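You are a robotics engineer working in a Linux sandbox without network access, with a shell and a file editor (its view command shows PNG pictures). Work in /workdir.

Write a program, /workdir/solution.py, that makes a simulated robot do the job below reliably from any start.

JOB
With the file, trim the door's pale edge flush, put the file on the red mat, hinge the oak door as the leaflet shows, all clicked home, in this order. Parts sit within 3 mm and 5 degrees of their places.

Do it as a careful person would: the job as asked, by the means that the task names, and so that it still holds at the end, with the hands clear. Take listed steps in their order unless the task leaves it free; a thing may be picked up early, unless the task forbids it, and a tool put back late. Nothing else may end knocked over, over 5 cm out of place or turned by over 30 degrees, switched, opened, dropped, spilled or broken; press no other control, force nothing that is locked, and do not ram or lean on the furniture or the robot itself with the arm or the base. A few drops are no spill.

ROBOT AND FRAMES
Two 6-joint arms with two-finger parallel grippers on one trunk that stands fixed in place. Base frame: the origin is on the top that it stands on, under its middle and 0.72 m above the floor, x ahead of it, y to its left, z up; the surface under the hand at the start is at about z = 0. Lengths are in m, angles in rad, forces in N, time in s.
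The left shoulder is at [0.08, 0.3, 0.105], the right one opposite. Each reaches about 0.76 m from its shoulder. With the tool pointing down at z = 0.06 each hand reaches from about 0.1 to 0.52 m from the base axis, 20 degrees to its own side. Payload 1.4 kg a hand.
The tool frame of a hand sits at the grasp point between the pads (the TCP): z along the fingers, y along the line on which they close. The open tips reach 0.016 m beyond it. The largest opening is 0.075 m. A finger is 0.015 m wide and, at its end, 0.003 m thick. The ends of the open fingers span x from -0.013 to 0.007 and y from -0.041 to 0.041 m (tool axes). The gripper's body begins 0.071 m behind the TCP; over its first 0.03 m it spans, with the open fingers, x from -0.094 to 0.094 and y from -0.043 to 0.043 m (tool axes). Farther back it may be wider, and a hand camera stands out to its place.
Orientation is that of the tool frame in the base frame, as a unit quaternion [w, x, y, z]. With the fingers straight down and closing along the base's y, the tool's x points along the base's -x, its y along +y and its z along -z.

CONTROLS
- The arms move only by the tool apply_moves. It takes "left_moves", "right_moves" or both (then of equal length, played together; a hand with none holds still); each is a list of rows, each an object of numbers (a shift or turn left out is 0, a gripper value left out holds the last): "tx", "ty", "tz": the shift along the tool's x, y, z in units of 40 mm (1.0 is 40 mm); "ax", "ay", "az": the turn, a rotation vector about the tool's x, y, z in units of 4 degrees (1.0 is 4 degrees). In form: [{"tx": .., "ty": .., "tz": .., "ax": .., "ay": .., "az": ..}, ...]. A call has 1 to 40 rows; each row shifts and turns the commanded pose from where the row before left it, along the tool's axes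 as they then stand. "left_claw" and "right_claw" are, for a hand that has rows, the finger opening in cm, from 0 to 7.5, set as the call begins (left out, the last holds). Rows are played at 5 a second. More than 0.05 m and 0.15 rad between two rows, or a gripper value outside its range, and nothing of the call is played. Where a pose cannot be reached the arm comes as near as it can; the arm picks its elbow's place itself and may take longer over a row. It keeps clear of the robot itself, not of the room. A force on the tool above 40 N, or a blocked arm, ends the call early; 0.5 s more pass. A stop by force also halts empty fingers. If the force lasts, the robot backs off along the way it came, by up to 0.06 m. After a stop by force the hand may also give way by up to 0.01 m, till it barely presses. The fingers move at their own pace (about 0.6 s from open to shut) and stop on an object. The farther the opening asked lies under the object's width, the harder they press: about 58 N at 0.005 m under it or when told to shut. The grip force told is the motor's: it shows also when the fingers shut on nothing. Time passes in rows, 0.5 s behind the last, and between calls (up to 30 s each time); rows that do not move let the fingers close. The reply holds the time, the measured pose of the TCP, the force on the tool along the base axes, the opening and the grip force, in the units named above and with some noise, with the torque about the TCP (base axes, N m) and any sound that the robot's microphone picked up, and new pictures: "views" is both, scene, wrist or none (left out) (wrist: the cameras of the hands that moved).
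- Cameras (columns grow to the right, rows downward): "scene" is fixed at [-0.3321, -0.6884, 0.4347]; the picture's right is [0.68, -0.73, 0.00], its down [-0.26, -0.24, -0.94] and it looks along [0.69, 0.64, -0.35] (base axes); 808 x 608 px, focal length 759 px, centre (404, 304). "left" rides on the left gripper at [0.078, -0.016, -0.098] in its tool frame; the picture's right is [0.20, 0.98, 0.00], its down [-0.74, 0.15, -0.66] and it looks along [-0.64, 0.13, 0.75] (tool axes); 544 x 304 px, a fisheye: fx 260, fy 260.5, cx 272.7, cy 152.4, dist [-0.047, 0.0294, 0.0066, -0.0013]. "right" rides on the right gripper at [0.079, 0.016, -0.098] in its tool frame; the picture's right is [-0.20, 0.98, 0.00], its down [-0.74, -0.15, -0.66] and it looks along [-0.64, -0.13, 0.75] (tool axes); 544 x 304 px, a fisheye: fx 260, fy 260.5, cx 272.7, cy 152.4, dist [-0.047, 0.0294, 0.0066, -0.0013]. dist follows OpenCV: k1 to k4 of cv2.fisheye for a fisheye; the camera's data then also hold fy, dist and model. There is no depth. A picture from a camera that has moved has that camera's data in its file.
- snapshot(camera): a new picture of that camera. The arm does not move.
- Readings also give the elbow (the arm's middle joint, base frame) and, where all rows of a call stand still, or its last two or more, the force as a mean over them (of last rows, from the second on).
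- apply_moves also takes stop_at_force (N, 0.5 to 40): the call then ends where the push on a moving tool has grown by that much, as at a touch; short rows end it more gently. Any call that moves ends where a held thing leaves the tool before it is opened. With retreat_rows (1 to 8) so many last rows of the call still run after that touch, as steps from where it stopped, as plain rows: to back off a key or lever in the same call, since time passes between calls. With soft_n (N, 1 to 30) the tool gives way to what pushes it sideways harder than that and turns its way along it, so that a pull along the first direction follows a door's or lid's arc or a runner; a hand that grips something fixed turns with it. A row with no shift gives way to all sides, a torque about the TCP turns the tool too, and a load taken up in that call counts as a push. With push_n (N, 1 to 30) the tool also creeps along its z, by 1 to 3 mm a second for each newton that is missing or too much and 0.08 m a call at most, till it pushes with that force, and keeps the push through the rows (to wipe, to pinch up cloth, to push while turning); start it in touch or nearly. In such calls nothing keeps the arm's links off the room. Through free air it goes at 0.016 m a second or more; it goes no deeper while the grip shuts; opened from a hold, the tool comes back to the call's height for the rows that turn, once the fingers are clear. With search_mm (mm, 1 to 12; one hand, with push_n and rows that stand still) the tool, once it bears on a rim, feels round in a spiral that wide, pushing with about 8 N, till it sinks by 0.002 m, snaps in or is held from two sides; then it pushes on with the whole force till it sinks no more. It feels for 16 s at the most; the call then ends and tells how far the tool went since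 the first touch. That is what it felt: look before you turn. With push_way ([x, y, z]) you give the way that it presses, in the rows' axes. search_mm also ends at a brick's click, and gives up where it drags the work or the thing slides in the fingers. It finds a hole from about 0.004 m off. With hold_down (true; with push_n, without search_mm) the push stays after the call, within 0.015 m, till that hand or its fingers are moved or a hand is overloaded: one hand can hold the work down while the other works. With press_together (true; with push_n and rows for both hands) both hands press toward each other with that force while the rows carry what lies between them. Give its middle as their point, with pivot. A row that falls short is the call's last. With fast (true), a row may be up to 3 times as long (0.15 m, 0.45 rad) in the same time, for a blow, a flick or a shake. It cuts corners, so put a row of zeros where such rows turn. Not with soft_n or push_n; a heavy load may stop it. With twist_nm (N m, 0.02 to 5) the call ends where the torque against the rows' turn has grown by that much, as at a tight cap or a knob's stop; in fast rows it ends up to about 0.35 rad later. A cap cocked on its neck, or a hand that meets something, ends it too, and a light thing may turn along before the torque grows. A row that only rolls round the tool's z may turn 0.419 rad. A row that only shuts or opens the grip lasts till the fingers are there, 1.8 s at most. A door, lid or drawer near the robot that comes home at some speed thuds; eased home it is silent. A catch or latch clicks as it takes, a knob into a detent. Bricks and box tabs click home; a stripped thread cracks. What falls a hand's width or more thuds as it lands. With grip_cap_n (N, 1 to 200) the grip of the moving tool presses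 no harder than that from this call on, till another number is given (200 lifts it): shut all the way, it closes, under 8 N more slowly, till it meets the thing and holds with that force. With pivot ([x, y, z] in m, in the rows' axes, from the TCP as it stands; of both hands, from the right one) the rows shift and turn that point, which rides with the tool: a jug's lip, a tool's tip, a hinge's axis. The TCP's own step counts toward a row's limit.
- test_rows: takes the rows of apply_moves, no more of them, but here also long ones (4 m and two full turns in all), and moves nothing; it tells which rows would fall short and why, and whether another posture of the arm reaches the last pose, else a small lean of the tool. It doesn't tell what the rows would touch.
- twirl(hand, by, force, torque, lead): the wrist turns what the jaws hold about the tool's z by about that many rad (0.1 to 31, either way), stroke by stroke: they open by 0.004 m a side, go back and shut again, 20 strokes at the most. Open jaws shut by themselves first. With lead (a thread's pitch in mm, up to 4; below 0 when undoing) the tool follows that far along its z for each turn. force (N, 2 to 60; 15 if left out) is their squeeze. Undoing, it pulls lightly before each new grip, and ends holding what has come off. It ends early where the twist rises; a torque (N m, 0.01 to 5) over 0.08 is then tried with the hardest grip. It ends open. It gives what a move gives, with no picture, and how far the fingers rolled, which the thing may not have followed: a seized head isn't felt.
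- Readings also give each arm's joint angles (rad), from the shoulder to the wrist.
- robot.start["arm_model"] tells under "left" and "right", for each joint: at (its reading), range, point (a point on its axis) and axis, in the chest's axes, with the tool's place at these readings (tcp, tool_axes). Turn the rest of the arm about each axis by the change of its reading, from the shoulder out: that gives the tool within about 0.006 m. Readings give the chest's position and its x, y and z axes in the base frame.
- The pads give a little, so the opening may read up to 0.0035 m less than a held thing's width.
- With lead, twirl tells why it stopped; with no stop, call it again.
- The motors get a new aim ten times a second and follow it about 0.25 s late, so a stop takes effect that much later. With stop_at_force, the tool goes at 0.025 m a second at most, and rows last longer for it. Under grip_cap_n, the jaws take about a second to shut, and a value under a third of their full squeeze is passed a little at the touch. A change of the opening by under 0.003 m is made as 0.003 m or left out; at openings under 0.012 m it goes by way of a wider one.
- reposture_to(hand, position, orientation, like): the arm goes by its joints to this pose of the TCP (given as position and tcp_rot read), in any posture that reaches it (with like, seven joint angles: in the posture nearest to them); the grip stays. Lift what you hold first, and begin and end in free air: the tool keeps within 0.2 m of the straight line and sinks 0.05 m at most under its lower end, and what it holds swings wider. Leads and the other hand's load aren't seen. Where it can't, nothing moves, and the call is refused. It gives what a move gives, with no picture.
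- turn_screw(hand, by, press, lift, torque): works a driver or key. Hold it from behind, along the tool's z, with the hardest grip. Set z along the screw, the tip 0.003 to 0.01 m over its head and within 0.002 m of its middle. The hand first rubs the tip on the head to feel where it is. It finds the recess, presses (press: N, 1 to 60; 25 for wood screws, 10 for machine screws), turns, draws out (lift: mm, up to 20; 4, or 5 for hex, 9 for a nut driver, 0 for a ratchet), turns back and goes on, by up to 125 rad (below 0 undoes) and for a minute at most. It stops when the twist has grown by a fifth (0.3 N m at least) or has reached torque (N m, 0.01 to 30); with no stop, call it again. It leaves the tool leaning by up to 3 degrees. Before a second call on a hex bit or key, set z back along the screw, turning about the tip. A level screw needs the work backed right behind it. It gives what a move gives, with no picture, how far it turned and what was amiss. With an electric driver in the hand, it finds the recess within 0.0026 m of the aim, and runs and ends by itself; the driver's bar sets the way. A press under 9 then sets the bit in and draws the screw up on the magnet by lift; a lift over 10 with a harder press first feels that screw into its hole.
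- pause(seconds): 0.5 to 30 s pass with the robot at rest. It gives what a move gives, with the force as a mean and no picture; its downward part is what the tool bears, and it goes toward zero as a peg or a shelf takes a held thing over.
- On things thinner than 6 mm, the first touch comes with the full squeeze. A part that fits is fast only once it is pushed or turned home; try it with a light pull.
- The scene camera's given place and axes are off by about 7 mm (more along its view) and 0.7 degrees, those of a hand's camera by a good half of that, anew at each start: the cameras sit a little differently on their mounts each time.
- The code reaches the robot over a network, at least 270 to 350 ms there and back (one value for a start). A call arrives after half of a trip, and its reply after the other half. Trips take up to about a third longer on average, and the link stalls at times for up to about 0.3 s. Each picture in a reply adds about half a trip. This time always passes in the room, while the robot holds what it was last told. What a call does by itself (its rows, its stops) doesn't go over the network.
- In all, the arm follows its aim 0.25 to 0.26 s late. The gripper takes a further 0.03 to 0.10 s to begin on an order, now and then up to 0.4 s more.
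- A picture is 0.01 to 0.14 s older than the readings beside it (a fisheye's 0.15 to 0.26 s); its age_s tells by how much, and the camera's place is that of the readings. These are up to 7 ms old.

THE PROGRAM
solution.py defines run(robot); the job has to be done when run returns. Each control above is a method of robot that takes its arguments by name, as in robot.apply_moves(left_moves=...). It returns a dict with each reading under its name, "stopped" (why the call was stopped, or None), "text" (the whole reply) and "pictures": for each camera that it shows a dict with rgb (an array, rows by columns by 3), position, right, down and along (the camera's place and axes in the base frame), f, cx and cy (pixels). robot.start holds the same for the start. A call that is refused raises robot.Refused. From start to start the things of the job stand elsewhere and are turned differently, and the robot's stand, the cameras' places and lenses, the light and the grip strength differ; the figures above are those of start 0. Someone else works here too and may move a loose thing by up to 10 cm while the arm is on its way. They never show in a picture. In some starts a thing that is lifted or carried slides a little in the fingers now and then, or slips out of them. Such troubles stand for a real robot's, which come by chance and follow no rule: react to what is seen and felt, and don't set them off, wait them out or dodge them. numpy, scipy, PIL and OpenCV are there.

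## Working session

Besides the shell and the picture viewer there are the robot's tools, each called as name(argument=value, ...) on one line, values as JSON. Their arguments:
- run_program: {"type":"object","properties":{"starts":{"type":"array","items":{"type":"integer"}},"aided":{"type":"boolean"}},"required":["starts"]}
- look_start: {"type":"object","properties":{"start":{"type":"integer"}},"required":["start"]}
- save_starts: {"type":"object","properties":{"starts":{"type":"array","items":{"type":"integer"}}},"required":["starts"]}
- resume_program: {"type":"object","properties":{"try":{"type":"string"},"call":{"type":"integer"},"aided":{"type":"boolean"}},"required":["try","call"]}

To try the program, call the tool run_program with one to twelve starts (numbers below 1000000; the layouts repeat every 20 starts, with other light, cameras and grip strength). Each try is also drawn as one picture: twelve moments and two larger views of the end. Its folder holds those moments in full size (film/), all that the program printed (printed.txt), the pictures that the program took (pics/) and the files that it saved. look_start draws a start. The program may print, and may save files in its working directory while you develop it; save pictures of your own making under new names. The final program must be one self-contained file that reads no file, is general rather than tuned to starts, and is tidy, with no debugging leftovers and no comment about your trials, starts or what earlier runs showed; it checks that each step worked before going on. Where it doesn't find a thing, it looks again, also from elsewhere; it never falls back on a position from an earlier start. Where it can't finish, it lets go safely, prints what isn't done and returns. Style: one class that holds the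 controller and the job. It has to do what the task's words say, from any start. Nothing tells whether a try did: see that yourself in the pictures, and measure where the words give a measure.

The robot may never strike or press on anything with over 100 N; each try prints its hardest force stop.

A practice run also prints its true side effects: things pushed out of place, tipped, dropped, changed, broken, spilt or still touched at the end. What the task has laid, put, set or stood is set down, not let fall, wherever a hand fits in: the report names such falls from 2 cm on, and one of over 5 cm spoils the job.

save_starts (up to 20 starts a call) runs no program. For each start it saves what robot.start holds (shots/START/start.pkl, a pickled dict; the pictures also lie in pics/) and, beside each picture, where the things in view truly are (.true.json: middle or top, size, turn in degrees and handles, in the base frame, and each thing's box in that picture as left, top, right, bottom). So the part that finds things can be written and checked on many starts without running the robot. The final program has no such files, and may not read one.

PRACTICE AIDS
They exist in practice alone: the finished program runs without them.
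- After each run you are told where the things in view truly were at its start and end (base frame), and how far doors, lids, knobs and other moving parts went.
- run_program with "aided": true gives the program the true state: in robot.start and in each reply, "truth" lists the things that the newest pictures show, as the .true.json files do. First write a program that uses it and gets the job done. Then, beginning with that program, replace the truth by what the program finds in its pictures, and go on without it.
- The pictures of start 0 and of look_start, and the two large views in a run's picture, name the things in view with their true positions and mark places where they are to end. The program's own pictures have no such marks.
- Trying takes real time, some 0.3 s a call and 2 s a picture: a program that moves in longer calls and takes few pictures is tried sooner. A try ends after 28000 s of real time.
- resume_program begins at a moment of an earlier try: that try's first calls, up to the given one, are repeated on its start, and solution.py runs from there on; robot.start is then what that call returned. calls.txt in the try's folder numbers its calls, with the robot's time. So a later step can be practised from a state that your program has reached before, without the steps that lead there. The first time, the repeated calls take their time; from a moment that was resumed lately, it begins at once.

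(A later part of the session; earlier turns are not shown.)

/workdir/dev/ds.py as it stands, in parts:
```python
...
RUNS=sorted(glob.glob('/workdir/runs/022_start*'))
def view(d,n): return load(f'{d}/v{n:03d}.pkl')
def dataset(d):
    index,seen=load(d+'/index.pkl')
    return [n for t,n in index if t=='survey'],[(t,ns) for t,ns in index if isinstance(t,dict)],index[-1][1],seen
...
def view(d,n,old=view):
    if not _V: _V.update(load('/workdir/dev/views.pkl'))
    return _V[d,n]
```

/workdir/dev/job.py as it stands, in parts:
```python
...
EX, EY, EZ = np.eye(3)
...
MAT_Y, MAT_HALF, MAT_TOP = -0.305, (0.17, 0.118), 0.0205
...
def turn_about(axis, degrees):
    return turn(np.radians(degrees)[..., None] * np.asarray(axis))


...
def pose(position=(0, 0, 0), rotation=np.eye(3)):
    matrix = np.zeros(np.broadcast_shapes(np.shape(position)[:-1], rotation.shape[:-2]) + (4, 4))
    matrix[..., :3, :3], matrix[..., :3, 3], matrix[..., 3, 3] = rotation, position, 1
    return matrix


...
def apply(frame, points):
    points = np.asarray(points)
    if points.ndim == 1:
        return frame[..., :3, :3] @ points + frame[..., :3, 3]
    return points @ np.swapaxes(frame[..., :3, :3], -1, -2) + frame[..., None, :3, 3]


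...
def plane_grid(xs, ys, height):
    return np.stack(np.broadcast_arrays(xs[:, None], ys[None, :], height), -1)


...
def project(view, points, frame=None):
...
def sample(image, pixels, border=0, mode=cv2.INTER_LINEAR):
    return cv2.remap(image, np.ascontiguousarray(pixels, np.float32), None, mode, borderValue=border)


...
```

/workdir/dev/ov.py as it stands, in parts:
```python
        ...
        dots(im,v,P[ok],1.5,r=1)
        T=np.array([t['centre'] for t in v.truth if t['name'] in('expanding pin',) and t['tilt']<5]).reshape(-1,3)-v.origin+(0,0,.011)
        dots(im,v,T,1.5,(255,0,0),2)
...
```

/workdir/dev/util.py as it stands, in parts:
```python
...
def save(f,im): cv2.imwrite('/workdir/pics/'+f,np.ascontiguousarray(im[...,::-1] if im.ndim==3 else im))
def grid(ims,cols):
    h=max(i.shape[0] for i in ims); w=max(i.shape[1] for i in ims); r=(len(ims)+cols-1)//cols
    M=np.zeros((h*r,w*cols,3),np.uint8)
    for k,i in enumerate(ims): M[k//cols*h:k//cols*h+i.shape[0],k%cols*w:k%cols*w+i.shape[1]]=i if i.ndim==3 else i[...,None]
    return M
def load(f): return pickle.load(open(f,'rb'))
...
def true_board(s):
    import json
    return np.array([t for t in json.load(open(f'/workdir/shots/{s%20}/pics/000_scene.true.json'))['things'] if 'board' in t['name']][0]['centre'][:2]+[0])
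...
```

```bash
cd /workdir/dev/src; cat 60_parts.py; cat ../build.sh; cat ../exp.py; cat ../util.py
```

```text
    # ------------------------------------------------------------------ finding the parts

    def fit_near(self, shape, views, spot, spread, hints=()):
        """The best pose of a part near spot in the views, and the share of its edges that they confirm."""
        windows = [make_window(view, spot, shape.radius + 1.5 * spread + 0.004) for view in views]
        count, fits = int(2000 + spread ** 2 * 1e7), []
        starts = [rest_guesses(shape, rest, spot, spread, count, self.floor, self.random) for rest in shape.rests]
        for frames in starts + [hint[None] for hint in hints]:
            fits.append(fit_shape(shape, windows, frames, lambda tried: rest_cost(shape, tried, self.floor), self.random))
        frame, score = max(fits, key=lambda fit: fit[1])
        whole = len(windows) * shape.table[..., 6].sum(-1).mean()
        return levelled(shape, frame), score / whole

    def holder_poses(self, shape):
        return pose(np.c_[HOLDERS[shape.name], np.full(len(HOLDERS[shape.name]), BOARD_TOP)])

    def is_taken(self, spot, margin):
        """Whether a known part lies at spot."""
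        return any(length(apply(part.pose, solid.points) - spot).min() < margin
                   for part in self.parts for solid in part.shape.solids)

    def missing(self, name):
        return len(HOLDERS[name]) - sum(part.shape.name == name for part in self.parts)

    def spot_parts(self, views, names):
        """Adds the missing parts that these views show."""
        grid = plane_grid(np.arange(-0.4, 0.17, 0.002), np.arange(-0.6, 0.7, 0.002), 0.0)
        grid[..., 2] = cv2.morphologyEx(height_under(self.floor, grid), cv2.MORPH_CLOSE, np.ones((23, 23))) + 0.012
        for name in names:
            shape, tried = self.shapes[name], []
            spread = 0.028 if name == "hinge" else 0.011
            patches = [patch for view in views for patch in blobs(view, grid, 1 if name == "pin" else -1)]
            spots = [(apply(frame, shape.middle), 0.002, [frame]) for frame in self.holder_poses(shape)]
            spots += [(spot, spread, []) for _, spot in sorted(patches, key=lambda patch: -patch[0])]
            for spot, reach, hints in spots:
                if not self.missing(name) or len(tried) > 14:
                    break
                near = sorted((view for view in views if in_sight(view, spot + 0.003 * EZ)),
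                              key=lambda view: length(view.frame[:3, 3] - spot))[:3]
                if not near or self.is_taken(spot, 0.009) or not self.is_open(spot):
                    continue
                if any(length(spot - other) < spread for other in tried):
                    continue
                tried += [] if hints else [spot]
                frame, share = self.fit_near(shape, near, spot, reach, hints)
                if share > 0 and not hints:
                    frame, share = self.fit_near(shape, near, apply(frame, shape.middle), 0.008, [frame])
                self.note(name, spot, frame, share, len(near))
                if share > 0.14 and self.is_open(frame[:3, 3]) and not self.is_taken(apply(frame, shape.middle), 0.006):
                    self.parts.append(Record(shape=shape, pose=frame, seated=False, in_hand=None))

    def is_open(self, spot):
        """Whether spot lies clear of the robot's own feet and of the mat."""
        feet = [self.foot(hand) for hand in HANDS]
        on_plate = any((np.abs(spot - foot)[:2] < (0.045, 0.108)).all() for foot in feet)
        on_mat = (np.abs(spot[:2] - (0, MAT_Y)) < MAT_HALF).all()
        return spot[0] < 0.17 and not on_plate and not on_mat and length(spot - np.mean(feet, 0) + 0.06 * EX) > 0.07

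    def note(self, *a):
        pass

#!/bin/sh
cd /workdir/dev; cat src/*.py > job.py
import os, time, glob
from util import *
class Spy:
    """counts calls, keeps replies"""
    def __init__(s,robot,n=0): s.r=robot; s.start=robot.start; s.Refused=robot.Refused; s.n=n; s.job=None; s.last=robot.start
    def __getattr__(s,name):
        f=getattr(s.r,name)
        def g(**k):
            o=f(**k); s.n+=1; s.last=o
            with open('log.pkl','ab') as F: pickle.dump((s.n,name,k,{a:b for a,b in o.items() if a!='pictures'}),F)
            if 'truth' in o and o.get('pictures'): s.truth=o['truth']
            return o
        return g
class Exp(DoorJob):
    def __init__(s,robot,resume=None):
        if resume:
            s.__dict__.update(load(resume)); n=s.robot; s.robot=Spy(robot,n[0]); s.robot.start=n[1]; s.nv=1000; s.reading=robot.start
            for h,a in s.arms.items():
                if not hasattr(a,'aim'): a.play=0.; a.aim=s.read_joints(h)
        else:
            super().__init__(Spy(robot)); s.nv=0
            s.num=int(os.getcwd().split('start')[1].split('_')[0]); s.origin=true_board(s.num)
    def checkpoint(s,name):
        d=dict(s.__dict__); d['robot']=(s.robot.n,s.robot.start); pickle.dump(d,open(f'ck_{name}.pkl','wb')); print('checkpoint',name,'call',s.robot.n)
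    def look(s,hand,*a,**k):
        v=super().look(hand,*a,**k); s.nv+=1
        d=Record(**{k:x for k,x in vars(v).items() if k not in('smooth',)}); d.truth=getattr(s.robot,'truth',None); d.origin=s.origin; d.opening=s.opening(hand); d.call=s.robot.n
        pickle.dump(d,open(f'v{s.nv:03d}.pkl','wb'))
        return v
    def shot(s,hand,T,tag='',**k):
        q=s.solve(hand,T)
        if q is None: print('unreachable',tag); return
        s.swing(hand,q,rest=2,picture=True,**k); v=s.look(hand); return v
    def things(s,name):
        return [(np.round((np.array(t['centre'])-s.origin)*1e3).astype(int).tolist(),t['yaw'],t['tilt']) for t in s.robot.truth if name in t['name'] and 'leaf' not in t['name']]
    def tell(s,hand,tag,T=None):
        o=s.reading; t=s.tool(hand)
        txt=[l[:160] for l in o['text'].split('\n') if not l.startswith(('left_','right_','chest','time','left joints','right joints','stops so far','stopped in')) or 'click' in l]
        print(s.robot.n,tag,(t[:3,3]*1e3).round(1) if T is None else ('miss',(twist_between(T,t)*[1e3,1e3,1e3,57.3,57.3,57.3]).round(1).tolist()),'F',o.get(hand+'_mean force',o[hand+'_force']),'w',o[hand+'_grip_width'],o[hand+'_gripper_force'],(o['stopped'] or '')[:100],*txt)
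    def down(s,h): return (s.tool(h)[:3,:3].T@-EZ).tolist()
    def take(s,h,G,open_,tag):
        s.shot(h,shifted(G,(0,0,.03)),'pre',claw=open_); s.move(h,G,rest=1); s.settle(h,G,.0006,4)
        s.send(h,[],1,rest=5,claw=0); s.tell(h,tag+' shut',G); T=s.tool(h)
        s.move(h,shifted(G,(0,0,.035)),rest=2,picture=True); s.look(h); return T
    def near(s,name,h='left'):
        t=s.tool(h)[:3,3]*1e3; L=s.things(name)
        return min(L,key=lambda a:np.linalg.norm(np.array(a[0])-t)) if L else None
import pickle, cv2, numpy as np
from job import *
np.set_printoptions(linewidth=200,suppress=True,precision=2)
def save(f,im): cv2.imwrite('/workdir/pics/'+f,np.ascontiguousarray(im[...,::-1] if im.ndim==3 else im))
def grid(ims,cols):
    h=max(i.shape[0] for i in ims); w=max(i.shape[1] for i in ims); r=(len(ims)+cols-1)//cols
    M=np.zeros((h*r,w*cols,3),np.uint8)
    for k,i in enumerate(ims): M[k//cols*h:k//cols*h+i.shape[0],k%cols*w:k%cols*w+i.shape[1]]=i if i.ndim==3 else i[...,None]
    return M
def load(f): return pickle.load(open(f,'rb'))
def start(s): return load(f'/workdir/shots/{s}/start.pkl')
def true_board(s):
    import json
    return np.array([t for t in json.load(open(f'/workdir/shots/{s%20}/pics/000_scene.true.json'))['things'] if 'board' in t['name']][0]['centre'][:2]+[0])
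def big(view,scale=1,gamma=1):
    return cv2.resize((255*(view.rgb/255.)**gamma).astype(np.uint8),None,fx=scale,fy=scale,interpolation=cv2.INTER_CUBIC)
def dots(im,view,P,scale=1,col=(0,255,0),r=1):
    for u in (project(view,P)+.5)*scale-.5:
        if abs(u).max()<1e4: cv2.circle(im,tuple(np.round(u*8).astype(int).tolist()),int(r*8),col,-1,cv2.LINE_AA,3)
    return im
def lines(im,view,Ls,scale=1,col=(0,255,0)):
    for L in Ls:
        uv=(project(view,L)+0.5)*scale-0.5
        cv2.polylines(im,[np.round(np.clip(uv,-5000,5000)*8).astype(np.int32)],False,col,1,cv2.LINE_AA,3)
    return im
def outline(im,mask,scale=1,col=(0,255,255)):
    m=cv2.resize(mask.astype(np.uint8),None,fx=scale,fy=scale,interpolation=cv2.INTER_NEAREST)
    cv2.drawContours(im,cv2.findContours(m,cv2.RETR_LIST,cv2.CHAIN_APPROX_NONE)[0],-1,col,1); return im
def offline(s):
    j=DoorJob(Record(start=start(s))); j.board=pose(true_board(s)); return j
def calls(d):
    out=[]
    with open(d+'/log.pkl','rb') as F:
        while True:
            try: out.append(pickle.load(F))
            except EOFError: return out
```

```bash
cd /workdir; grep -n "def get_bearings" -A48 dev/job_old.py; ls runs; cat solution.py; ls runs/012_*; ls runs/021_* | head -30
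```

```text
547:    def get_bearings(self):
548-        """Finds the board, and lets each arm learn its errors from a few looks at it."""
549-        start = self.robot.start
550-        views = [make_view(start["pictures"][camera]) for camera in ("scene", "right")]
551-        self.move("right", tool_pose((0.3, -0.3, 0.22), 0, 15), rest=2, picture=True)
552-        views.append(make_view(self.reading["pictures"]["right"]))
553-        if not self.find_board(views):
554-            return False
555-        for hand, side in (("right", -1), ("left", 1)):
556-            for x, y, z, yaw, pitch in ((-0.05, 0.13, 0.2, -15, 15), (-0.1, 0.13, 0.13, -70, 10), (-0.03, 0.12, 0.12, 20, 20),
557-                                        (-0.08, 0.25, 0.13, 0, 0)):
558-                joints = self.solve(hand, tool_pose((x, side * y, z), side * yaw, pitch))
559-                if joints is not None:
560-                    self.swing(hand, joints, rest=2, picture=True)
561-                    self.look(hand)
562-            self.park(hand)
563-        return all(arm.sighted for arm in self.arms.values())
564-
565-    def park(self, hand):
566-        side = 1 if hand == "left" else -1
567-        self.swing(hand, self.solve(hand, inverse(self.board) @ tool_pose((0.26, side * 0.42, 0.18), side * 20, 5)))
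002_start0
004_start1
004_start26
004_start6
005_start26
006_start26
007_start26
007_start46
008_start26
008_start46
009_start26
009_start46
010_start26
010_start46
010_start66
011_start26
011_start46
011_start66
012_start26
012_start46
012_start66
013_start26
013_start46
014_start26
014_start46
015_start26
015_start46
015_start66
016_start46
017_start46
018_start46
019_start46
020_start46
021_start46
022_start100
022_start105
022_start107
022_start110
022_start112
022_start113
022_start114
022_start116
022_start117
022_start119
import sys; sys.path.insert(0,'/workdir/dev')
from exp import *
def run(robot):
    j=Exp(robot); j.get_bearings(); j.checkpoint('cal'); h='left'; seen={}; index=[]
    def note():
        for t in j.robot.truth:
            if any(k in t['name'] for k in ('cup hinge','pin','cover')) and 'pine' not in t['name']: seen[(t['name'],tuple(np.round(t['centre'],2)))]=t
    def gaze(h,P,dyaw,pitch,dist):
        base=apply(inverse(j.board),j.arms[h].points[0]); way=P-base; yaw=np.degrees(np.arctan2(way[1],way[0]))+dyaw
        for p in (pitch,pitch+10,pitch-10,pitch+20,pitch-20,pitch-30,pitch+30,pitch-40):
            if p<-45: continue
            T=tool_pose((0,0,0),yaw,p); eye=j.mount(h)[:3,3]; T=shifted(T,P-apply(T,eye+unit(TIP+(.01,0,0)-eye)*dist))
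            q=j.solve(h,T); c=apply(T,eye)
            if q is not None and j.slack(h,q)>.05 and np.linalg.norm((c-base)[:2])>.11 and np.linalg.norm((T[:3,3]-base)[:2])>.11: return T
    base=apply(inverse(j.board),j.arms[h].points[0])*(1,1,0)
    for b,r in ((-50,.22),(0,.17),(55,.22),(45,.36),(10,.36),(-25,.36)):
        T=gaze(h,base+r*np.array((np.cos(np.radians(b)),np.sin(np.radians(b)),0)),0,-5,.27)
        if T is not None and j.shot(h,T,'survey'): note(); index.append(('survey',j.nv))
    homes=np.array([(-.094,.235,.023),(-.094,.335,.023),(.075,.235,.019),(.075,.285,.019)]+[(0,.21+.045*k,.017) for k in range(4)])
    parts=[(np.linalg.norm(homes-(np.array(t['centre'])-j.origin),axis=1).min()>.003,t) for t in seen.values()]
    loose=[t for l,t in parts if l]; held=[t for l,t in parts if not l]
    kind=('hinge','pin','cover')[j.num%3]
    for t in loose[:5]+[t for t in held if kind in t['name']][:1]:
        P=np.array(t['centre'])-j.origin; ns=[]
        for dyaw in (-45,45,0):
            T=gaze(h,P,dyaw,5,.2 if dyaw else .185)
            if T is not None and j.shot(h,T,'close'): ns.append(j.nv)
        j.move(h,shifted(j.tool(h),(0,0,.04)))
        index.append((t,ns))
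    j.park(h); h='right'; ns=[]
    for P,dyaw,d in (((0,-.305,.028),0,.3),((-.026,-.32,.028),0,.2),((-.15,-.07,.05),-20,.22),((-.15,.07,.05),-40,.22)):
        T=gaze(h,np.array(P),dyaw,5,d)
        if T is not None and j.shot(h,T,'file'): ns.append(j.nv)
    index.append(('right',ns)); pickle.dump((index,list(seen.values())),open('index.pkl','wb'))
runs/012_start26:
calls.txt
ck_cal.pkl
ck_held.pkl
film
film.png
pics
printed.txt
solution.py
v001.pkl
v002.pkl
v003.pkl
v004.pkl
v005.pkl
v006.pkl
v007.pkl
v008.pkl
v009.pkl
v010.pkl
v011.pkl
v012.pkl
v013.pkl
v014.pkl
v015.pkl
v016.pkl
v017.pkl
v018.pkl
v019.pkl
v020.pkl

runs/012_start46:
calls.txt
ck_cal.pkl
ck_held.pkl
film
film.png
pics
printed.txt
solution.py
v001.pkl
v002.pkl
v003.pkl
v004.pkl
v005.pkl
v006.pkl
v007.pkl
v008.pkl
v009.pkl
v010.pkl
v011.pkl
v012.pkl
v013.pkl
v014.pkl
v015.pkl
v016.pkl
v017.pkl
v018.pkl
v019.pkl
v020.pkl

runs/012_start66:
calls.txt
ck_cal.pkl
ck_held.pkl
film
film.png
pics
printed.txt
solution.py
v001.pkl
v002.pkl
v003.pkl
v004.pkl
v005.pkl
v006.pkl
v007.pkl
v008.pkl
v009.pkl
v010.pkl
v011.pkl
v012.pkl
v013.pkl
v014.pkl
v015.pkl
v016.pkl
v017.pkl
v018.pkl
v019.pkl
v020.pkl
calls.txt
film
film.png
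log.pkl
pics
printed.txt
solution.py
v1001.pkl
v1002.pkl
v1003.pkl
v1004.pkl
v1005.pkl
v1006.pkl
v1007.pkl
v1008.pkl
v1009.pkl
v1010.pkl
v1011.pkl
v1012.pkl
v1013.pkl
v1014.pkl
v1015.pkl
v1016.pkl
v1017.pkl
v1018.pkl
v1019.pkl
v1020.pkl
v1021.pkl
v1022.pkl
v1023.pkl
```

View /workdir/start0/pics/000_scene.png

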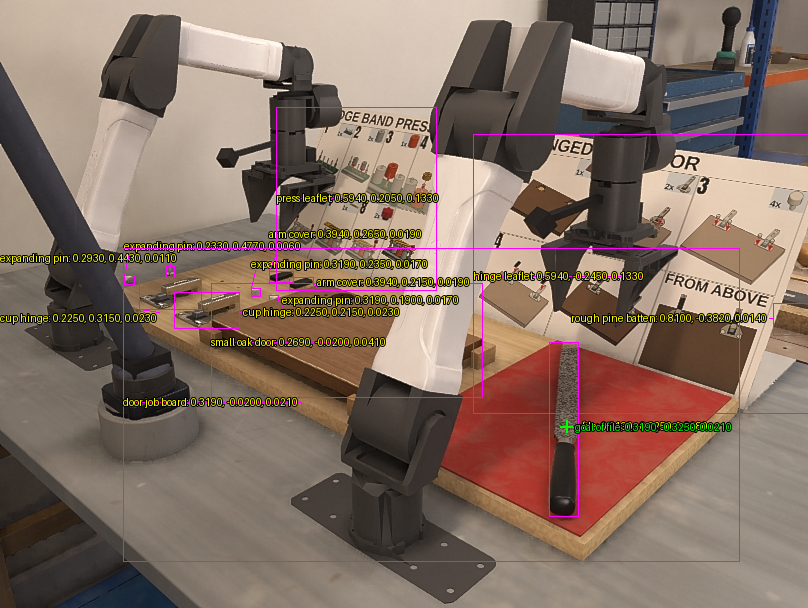

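```bash
cd /workdir; cat runs/012_start46/solution.py; echo ------; cat runs/012_start46/printed.txt | cut -c1-220 | tail -40; echo -----; cat runs/021_start46/solution.py; cat dev/band.py
```

```text
import sys; sys.path.insert(0,'/workdir/dev')
from exp import *
def run(robot):
    j=Exp(robot); j.get_bearings(); j.checkpoint('cal')
    h='right'
    F=pose((0,MAT_Y,.028),turn(EZ*np.radians(30))@turn(EY*np.radians(1.3)))
    s0,out,push,yaw,d,roll,tilt={26:(-.03,.003,3,55,.02,0,3),46:(-.03,.003,6,55,.02,0,3),66:(-.01,.0015,5,72,.002,12,0)}[j.num]
    G=tool_pose(apply(F,(s0,0,-.003-out)),30,25)@pose(-TIP)
    j.shot(h,shifted(G,(0,0,.04)),'pre')
    j.move(h,G,rest=1); j.settle(h,G,.0007,4)
    j.play(h,[{}]*5,claw=0); j.tell(h,'shut',G)
    inhand=inverse(j.tool(h))@F
    j.move(h,shifted(G,(0,0,.06)),rest=3); j.checkpoint('held')
    def fp(y,dz):
        R=turn(-EY*np.radians(roll))@turn(EZ*np.radians(yaw))@turn(-EY*np.radians(tilt))
        return pose(np.array([-.15-d,y,.05+.003+dz])-R@np.array([s0,0,0]),R)@inverse(inhand)
    ys=np.linspace(.12,-.01,4); qs=[j.solve(h,fp(y,0)) for y in ys]
    j.move(h,fp(ys[0],.03),rest=2,picture=True); j.look(h); j.move(h,fp(ys[0],.0),rest=3); j.tell(h,'down',fp(ys[0],0))
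    j.play(h,[{}]*10,push_n=push,push_way=(j.tool(h)[:3,:3].T@-EZ).tolist(),picture=True); j.tell(h,'push',fp(ys[0],0)); j.look(h); print(j.nv,j.things('file'))
    rows=j.rows_along(h,qs[1:]+qs[-2::-1],.025,qs[0])
    way=(j.tool(h)[:3,:3].T@-EZ).tolist()
    for k in range(7):
        j.play(h,rows*(1 if k<4 else 2)+[{}]*2,push_n=push,push_way=way,picture=True); j.tell(h,'draw',fp(ys[0],0)); j.look(h); print(j.nv,j.things('file'))
    j.move(h,fp(ys[0],.04),fp(-.05,.04),rest=2,picture=True); j.look(h)
    j.shot('left',tool_pose((-.17,.17,.07),-20,30),'after')
------
checkpoint cal call 11
view 9 pre 0.86 [-0.  -1.6 -0.1]
17 shut ('miss', [0.4, -0.3, -0.4, 0.2, -0.1, 0.3]) F [-0.88, 0.29, 0.95] w 0.0223 50.8 
checkpoint held call 18
20 down ('miss', [1.7, 0.2, 2.1, -0.6, -0.6, 0.2]) F [-0.19, 0.51, -1.66] w 0.0223 51.5 
21 push ('miss', [0.9, 2.9, -1.7, 0.3, -0.6, 0.3]) F [-0.78, -0.38, 2.34] w 0.0223 51.5 
11 [([-152, 147, 53], 55.0, 4)]
22 draw ('miss', [1.6, 9.4, -2.5, 2.9, -0.9, 0.6]) F [-1.24, -2.36, 3.23] w 0.0223 51.1 
12 [([-151, 153, 54], 56.0, 6)]
23 draw ('miss', [1.5, 11.3, -2.2, 3.7, -1.1, 0.5]) F [-1.63, -1.97, 3.62] w 0.0223 50.8 
13 [([-151, 155, 54], 56.0, 7)]
24 draw ('miss', [0.7, 12.0, -2.1, 3.8, -1.1, 0.8]) F [-1.74, -2.79, 3.5] w 0.0223 50.7 
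14 [([-151, 156, 54], 56.0, 7)]
25 draw ('miss', [0.6, 12.9, -2.4, 4.0, -1.1, 0.8]) F [-1.73, -3.01, 3.7] w 0.0223 51.5 
15 [([-151, 157, 54], 56.0, 7)]
26 draw ('miss', [0.5, 12.3, -2.3, 4.0, -1.0, 0.8]) F [-1.88, -2.61, 3.89] w 0.0223 51.2 
16 [([-151, 156, 54], 56.0, 7)]
27 draw ('miss', [0.8, 11.8, -2.2, 3.8, -1.0, 0.8]) F [-1.73, -2.61, 4.08] w 0.0223 50.8 
17 [([-151, 156, 54], 56.0, 7)]
28 draw ('miss', [0.7, 12.7, -1.8, 4.0, -1.0, 0.8]) F [-1.93, -3.01, 4.2] w 0.0223 50.9 
18 [([-151, 156, 54], 56.0, 7)]
view 20 after 0.67 [-0.2  0.2 -0.3]
-----
import sys; sys.path.insert(0,'/workdir/dev')
from exp import *
def run(robot):
    j=Exp(robot,resume='/workdir/runs/017_start46/ck_held.pkl')
    h='left'; arm=j.arms[h]; rng=np.random.default_rng(3)
    M=np.array((HOLE_X,CUP_Y+HOLE_Y,.053)); spot=j.held[:3,3]; C=np.array((CUP_X,CUP_Y,.053))
    def at(p): return pose(M+p)@inverse(j.held)
    def where(): return ((apply(j.tool(h),spot)-M)*1e3).round(1)
    # amplitude on the door
    P=np.array((-.035,0,-.003)); j.move(h,at(P+(0,0,.006)),at(P-(0,0,.001)))
    for A in (1.5,2,2.5,3):
        r=[]
        for s in (1,-1):
            j.press(h,spot,[(at(P),s*EY*A*(-1)**(k//2)*(k<10)-4.5*EZ) for k in range(11)]); r.append(where()[1])
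        print('amp',A,r)
    j.move(h,shifted(j.tool(h),(0,0,.015)),at((0,0,.02)))
    for trial in range(14):
        off=np.r_[rng.normal(size=2)*.0009,0]
        j.move(h,at((0,0,.007)),rest=2,picture=True); j.look(h); y0=j.near('hinge')[1]
        hole=turn(EZ*np.radians(y0+90))@(M-C)+C-M; goal=hole+off+(-.0006,-.0005,0); rad=unit(M+hole-C); tan=np.cross(EZ,rad)
        if np.abs(where()[:2]*1e-3-goal[:2]).max()>.003: j.move(h,at(goal+(0,0,.005)))
        j.move(h,at(goal+(0,0,-.001))); res=[where()]; lead=np.zeros(3); yaws=[y0]
        for n,A,S in ((10,1.8,0),(38,2.2,.9),(38,2.6,1.3)):
            st=[(at(goal+lead),rad*A*(-1)**(k//2)*min(1,(k+1)/3,(n-k)/5)+tan*S*np.sin(2*np.pi*k/n)-4.5*EZ) for k in range(n+1)]
            j.press(h,spot,st,rest=1,picture=True); j.look(h); w=where(); res.append(w); yaws.append(j.near('hinge')[1])
            if w[2]<-1.7: break
            lead[:2]+=goal[:2]-w[:2]*1e-3
        if w[2]<-1.7:
            n=20; rad=unit(M-C); tan=np.cross(EZ,rad)
            st=[(at((-.0006,-.0005,-.003)),rad*1.2*(-1)**(k//2)*min(1,(k+1)/3,(n-k)/5)+tan*1.2*np.sin(2*np.pi*k/n)-(4.5+k*.2)*EZ) for k in range(n+1)]
            j.press(h,spot,st,rest=1,picture=True); j.look(h); res.append(where()); yaws.append(j.near('hinge')[1])
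        w4=where()
        print(trial,'hole',(hole[:2]*1e3).round(1),'off',(off[:2]*1e3).round(1),*res,yaws)
        p=np.r_[w4[:2]*1e-3,0]
        j.press(h,spot,[(at(p+(0,0,w4[2]*1e-3+.0015*k)),np.array((.7*(-1)**k,.7*(-1)**(k//2),2))*(k<8)) for k in range(11)])
        if where()[2]<2: j.move(h,at((0,0,.012)))
import sys,glob; from util import *
def strip(v,res=.0002,zres=.0001):
    ys=np.arange(.16,-.16,-res); zs=np.arange(.057,.044,-zres)
    P=np.stack(np.broadcast_arrays(-.15,ys[None,:],zs[:,None]),-1)
    im=(255*(sample(v.rgb,project(v,P),0,cv2.INTER_CUBIC)/255.)**.8).astype(np.uint8)
    for y in np.arange(-.15,.151,.05): c=int((.16-y)/res); im[:6,c]=(0,255,0); cv2.putText(im,f'{y:.2f}',(c-12,16),0,.35,(0,255,0))
    im[int(.007/zres),::40]=(0,255,0)
    return im
if __name__=='__main__':
    ims=[]
    for a in sys.argv[2:]:
        r,ns=a.split(':'); d=glob.glob(f'/workdir/runs/{r}*')[0]
        for n in ns.split(','):
            im=strip(load(f'{d}/v{int(n):03d}.pkl')); cv2.putText(im,f'{r}:{n}',(4,120),0,.45,(0,255,0)); ims.append(im)
    save(sys.argv[1],grid(ims,1))
```

```bash
cd /workdir/dev; export OMP_NUM_THREADS=1 OPENBLAS_NUM_THREADS=1; cat rep.py ds.py sv.py; python band.py b.png 012_start46:10,13,19,20 009_start46:13,16 007_start46:17; ls ../runs/022_start100
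```

```text
"""replays the looks with the present code and stores the views in memory file"""
from ds import *
import sys
out={}
for d in RUNS:
    A=[]; 
    for j,v in replay(d):
        w=j.look(v.hand); w.origin=v.origin; w.truth=v.truth; w.opening=v.opening; del w.smooth; out[d,v.n]=w
        A.append(f"{w.agree*100:.0f}({length(w.twist[:3])*1e3:.0f})")
    print(d[-3:],' '.join(A[6:]),(j.arms['left'].errors[16:]*1e3).round(),(j.arms['right'].errors[16:]*1e3).round())
pickle.dump(out,open('/workdir/dev/views.pkl','wb'))
from util import *
import glob
RUNS=sorted(glob.glob('/workdir/runs/022_start*'))
def view(d,n): return load(f'{d}/v{n:03d}.pkl')
def dataset(d):
    index,seen=load(d+'/index.pkl')
    return [n for t,n in index if t=='survey'],[(t,ns) for t,ns in index if isinstance(t,dict)],index[-1][1],seen
def crop(v,P,half,zoom,gamma=.8):
    c=np.round(project(v,P)).astype(int); im=np.pad(v.rgb,((half*2,)*2,(half*2,)*2,(0,0)))[c[1]+half:c[1]+3*half,c[0]+half:c[0]+3*half]
    return cv2.resize((255*(im/255.)**gamma).astype(np.uint8),None,fx=zoom,fy=zoom,interpolation=cv2.INTER_CUBIC)[::-1,::-1].copy()
def replay(d,cls=DoorJob):
    """yields (job, saved view, n) with job.reading set to that call, before look"""
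    ck=load(d+'/ck_cal.pkl'); st=ck['robot'][1]; j=cls(Record(start=st)); j.board=ck['board']; j.anchored=False
    V={}
    for f in sorted(glob.glob(d+'/v*.pkl')): v=load(f); v.n=int(f.split('/v')[-1][:-4]); V[v.call]=v
    for n,name,k,o in calls(d):
        before={h:j.read_joints(h)[0] for h in HANDS}; j.reading=o
        for h,a in j.arms.items(): a.play=np.clip(a.play+before[h]-j.read_joints(h)[0],-PLAY,PLAY)
        if n in V:
            if V[n].hand=='left' and not j.anchored: j.anchored=True; e=j.arms['right'].errors; j.board=j.board@pose(-e[:3]*(1,1,0)); e[:2]=0
            v=V[n]; j.reading=dict(o,pictures={v.hand:dict(rgb=v.rgb,f=v.focal[0],fy=v.focal[1],cx=v.centre[0],cy=v.centre[1],dist=v.dist,position=[0,0,0],right=[1,0,0],down=[0,1,0],along=[0,0,1])})
            yield j,v
_V={}
def view(d,n,old=view):
    if not _V: _V.update(load('/workdir/dev/views.pkl'))
    return _V[d,n]
"""sv.py out cols scale run:n,n,n ..."""
import sys,glob; from util import *
out,cols,scale=sys.argv[1],int(sys.argv[2]),float(sys.argv[3]); ims=[]
for a in sys.argv[4:]:
    r,ns=a.split(':'); d=glob.glob(f'/workdir/runs/{r}*')[0]
    for n in ns.split(','):
        im=big(load(f'{d}/v{int(n):03d}.pkl'),scale,.8)[::-1,::-1].copy(); cv2.putText(im,f'{r}:{n}',(4,14),0,.45,(0,255,0)); ims.append(im)
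save(out,grid(ims,cols))
calls.txt
ck_cal.pkl
film
film.png
index.pkl
log.pkl
pics
printed.txt
solution.py
v001.pkl
v002.pkl
v003.pkl
v004.pkl
v005.pkl
v006.pkl
v007.pkl
v008.pkl
v009.pkl
v010.pkl
v011.pkl
v012.pkl
v013.pkl
v014.pkl
v015.pkl
v016.pkl
v017.pkl
v018.pkl
v019.pkl
v020.pkl
v021.pkl
v022.pkl
v023.pkl
v024.pkl
v025.pkl
```

View /workdir/pics/b.png

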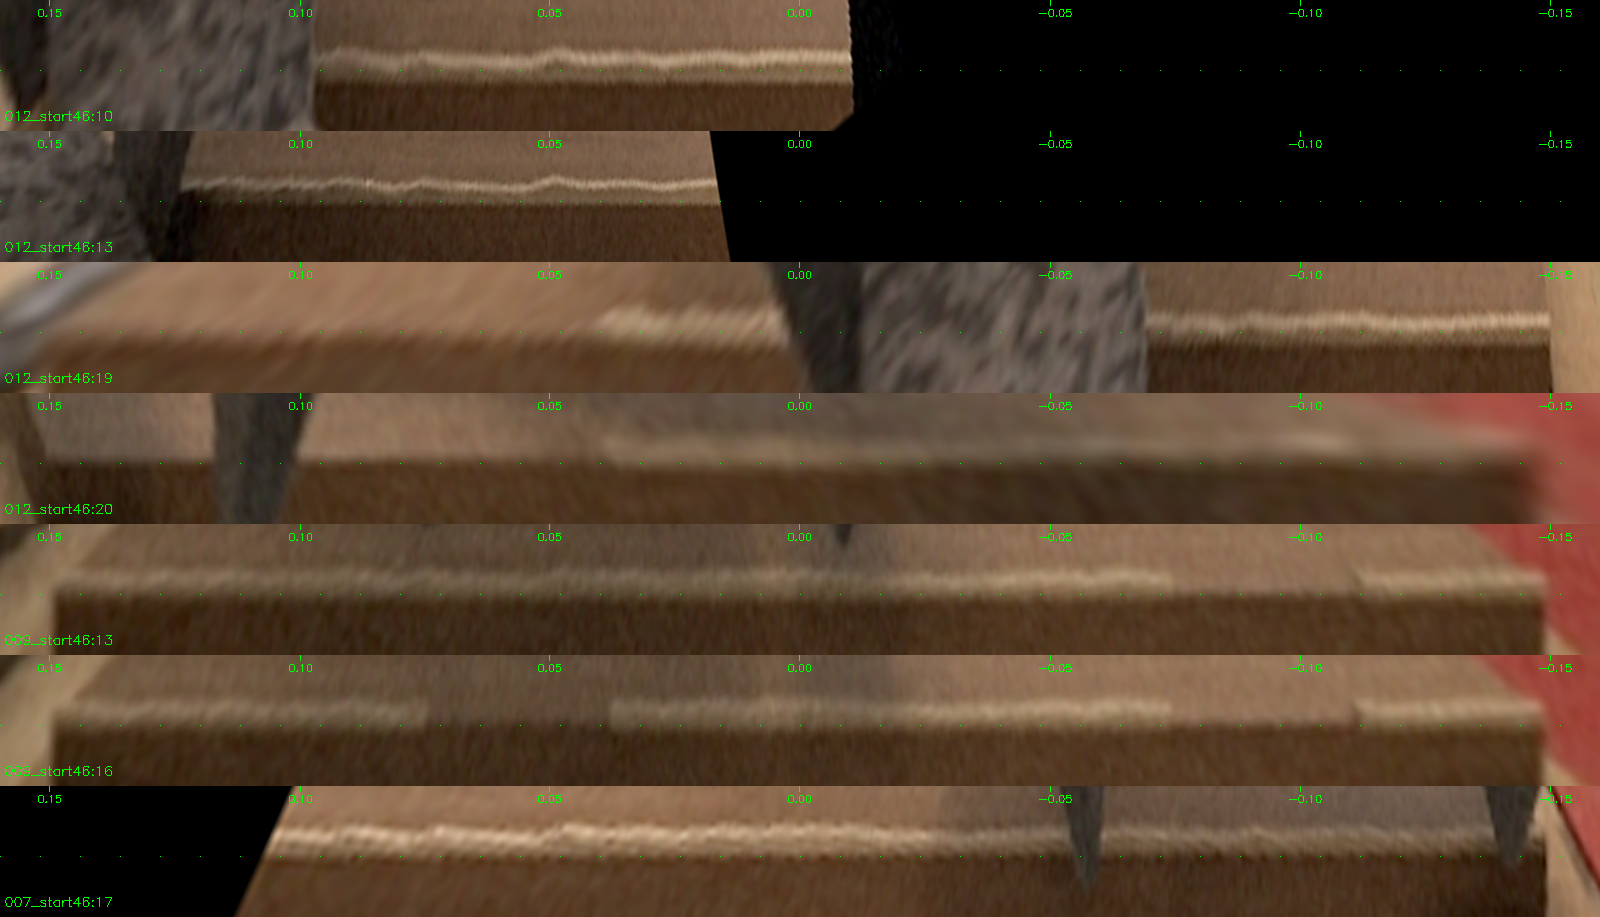

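```bash
cd /workdir/dev; export OMP_NUM_THREADS=1 OPENBLAS_NUM_THREADS=1; cat > t21.py <<'E'
from util import *
import json,glob
homes=np.array([(-.094,.235,.023),(-.094,.335,.023),(.075,.235,.019),(.075,.285,.019)]+[(0,.21+.045*k,.017) for k in range(4)])
for s in range(20):
    o=true_board(s); seen={}
    for f in glob.glob(f'/workdir/shots/{s}/pics/*.true.json'):
        for t in json.load(open(f))['things']:
            if any(k in t['name'] for k in ('cup hinge','expanding pin','arm cover')): seen[(t['name'],tuple(np.round(t['centre'],2)))]=t
    print(s,len(seen),[(t['name'].split()[1],np.round((np.array(t['centre'])-o)*1e3).astype(int).tolist(),t['yaw'],t['tilt']) for t in seen.values() if np.linalg.norm(homes-(np.array(t['centre'])-o),axis=1).min()>.003])
from ds import *
ims=[]
for d in RUNS[:4]:
    v=view(d,dataset(d)[2][0])
    s,t=np.arange(-.21,.21,.0004),np.arange(-.03,.03,.0004)
    F=pose((0,MAT_Y,.028),turn_about(EZ,30.)@turn_about(EY,1.3))
    P=apply(F,plane_grid(s,t,0.).transpose(1,0,2).reshape(-1,3)).reshape(len(t),len(s),3)
    im=sample(v.rgb,project(v,P))
    for x in np.arange(-.2,.21,.05): c=int((x+.21)/.0004); im[:6,c]=(0,255,0); cv2.putText(im,f'{x:.2f}',(c-12,16),0,.35,(0,255,0))
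    im[[44,106],::25]=(0,255,0); ims.append(im)
save('b.png',grid(ims,1))
E
python t21.py; cat fitv.py | head -40
```

```text
0 8 [('pin', [-26, 463, 11], -4.0, 180), ('pin', [-86, 497, 6], 176.0, 91)]
1 8 [('pin', [-186, 249, 11], -127.0, 0)]
2 8 [('pin', [0, 443, 11], -108.0, 0), ('pin', [-186, 390, 11], 4.0, 0)]
3 8 [('pin', [34, 485, 6], 162.0, 91)]
4 7 [('pin', [-110, 478, 6], 177.0, 91), ('pin', [-188, 440, 11], -90.0, 0)]
5 8 [('hinge', [-177, 362, 20], -135.0, 19), ('pin', [-224, 156, 6], -98.0, 91), ('pin', [-79, 443, 11], 70.0, 0)]
6 8 []
7 8 [('hinge', [-175, 357, 16], -76.0, 1)]
8 8 [('pin', [-226, 156, 6], -105.0, 91), ('pin', [-66, 440, 11], 162.0, 0)]
9 8 [('pin', [-187, 223, 11], -113.0, 0), ('pin', [28, 440, 11], -37.0, 0)]
10 8 [('hinge', [-44, 425, 20], -159.0, 23), ('pin', [-185, -64, 11], 33.0, 0), ('cover', [-189, 250, 11], -89.0, 31), ('pin', [-191, 218, 6], 83.0, 91), ('pin', [-112, 346, 17], 138.0, 0), ('cover', [-191, 311, 11], 84.0, 29)]
11 8 [('pin', [-230, 297, 6], -86.0, 91)]
12 8 [('hinge', [-9, 434, 20], 130.0, 18), ('pin', [-128, 336, 17], 24.0, 0), ('pin', [-104, 440, 11], -96.0, 0)]
13 8 [('pin', [-178, 224, 17], 166.0, 4), ('pin', [2, 488, 6], -8.0, 91), ('pin', [-60, 440, 11], 6.0, 0)]
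14 8 [('pin', [-209, 182, 11], 82.0, 180), ('cover', [-193, 255, 9], 6.0, 90), ('pin', [39, 441, 6], -171.0, 91), ('pin', [-95, 439, 11], 45.0, 0)]
15 7 [('pin', [-64, 488, 6], -164.0, 91)]
16 8 [('pin', [-182, 377, 11], -59.0, 0), ('cover', [6, 450, 9], -91.0, 90), ('pin', [-41, 433, 17], -35.0, 4), ('cover', [-192, 303, 9], -158.0, 90)]
17 8 [('pin', [-224, 209, 6], 106.0, 91), ('cover', [-186, 308, 6], 0.0, 41), ('cover', [-52, 446, 6], 106.0, 41)]
18 8 [('pin', [-14, 446, 6], 177.0, 91)]
19 8 [('pin', [-78, 439, 11], -46.0, 0), ('cover', [-197, 193, 6], 159.0, 41), ('pin', [-186, 347, 11], 21.0, 0), ('pin', [-47, 492, 6], -169.0, 91)]
from ds import *
import time
SH=make_shapes(); FLOOR=make_floor(); RND=np.random.default_rng(0)
def kind(t): return t['name'].split()[-1]
def draw_fit(v,shape,F,half,zoom,P=None,edges=True):
    P=apply(F,shape.middle) if P is None else P
    w=make_window(v,P,1); w=make_window(v,P,(half-6+.5)*length(P-v.frame[:3,3])/300)
    im=cv2.resize((255*np.clip(w.colours/255,0,1)**.8).astype(np.uint8),None,fx=zoom,fy=zoom,interpolation=cv2.INTER_CUBIC)
    L=w.back@F; way=unit(-apply(L,shape.middle)@L[:3,:3]); rows=shape.table[round(np.degrees(np.arccos(way[2]))/10),round(np.degrees(np.arctan2(way[1],way[0]))/10)%36]
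    p=apply(L,rows[:,:3]); uv=(p[:,:2]/p[:,2:]*300+w.half+.5)*zoom-.5
    if edges:
      for u,r in zip(uv,rows): cv2.circle(im,tuple(np.round(u*8).astype(int).tolist()),7,(0,255,0) if r[7] else (255,0,255),-1,cv2.LINE_AA,3)
    return im[::-1,::-1].copy()
def tilt(F): return np.degrees(np.arccos(np.clip(F[2,2],-1,1)))
if __name__=='__main__':
    import sys
    k=sys.argv[1]; half,zoom,cols=map(int,sys.argv[2:5]); shape=SH[k]; ims=[]
    for d in RUNS:
        sv,close,rv,seen=dataset(d)
        for t,ns in close:
            if kind(t)!=k or not ns: continue
            V=[view(d,n) for n in ns]; P=np.array(t['centre'])-V[0].origin; t0=time.time()
            spot=P+RND.normal(size=3)*.002
            W=[make_window(v,spot,shape.radius+.012) for v in V]
            F,sc=fit_shape(shape,W,rest_guesses(shape,spot,.006,3000,FLOOR,RND),lambda f:rest_cost(shape,f,FLOOR),RND)
            m=np.array([edge_match(shape,w,F[None],2) for w in W])[...,0]
            print(d[-3:],ns,((apply(F,shape.middle)-P)*1e3).round(1),'tilt %.0f/%.0f'%(tilt(F),t['tilt']),'yaw %.0f/%.0f'%(heading(F),t['yaw']),'sc %.0f'%sc,(m[:,0]/(m[:,1]+1e-6)).round(2),'%.1fs'%(time.time()-t0))
            for v,n in list(zip(V,ns))[-2:]:
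                im=draw_fit(v,shape,F,half,zoom); cv2.putText(im,f"{d[-3:]}:{n}",(2,12),0,.4,(0,255,0)); ims.append(im)
    save('a.png',grid(ims,cols))
```

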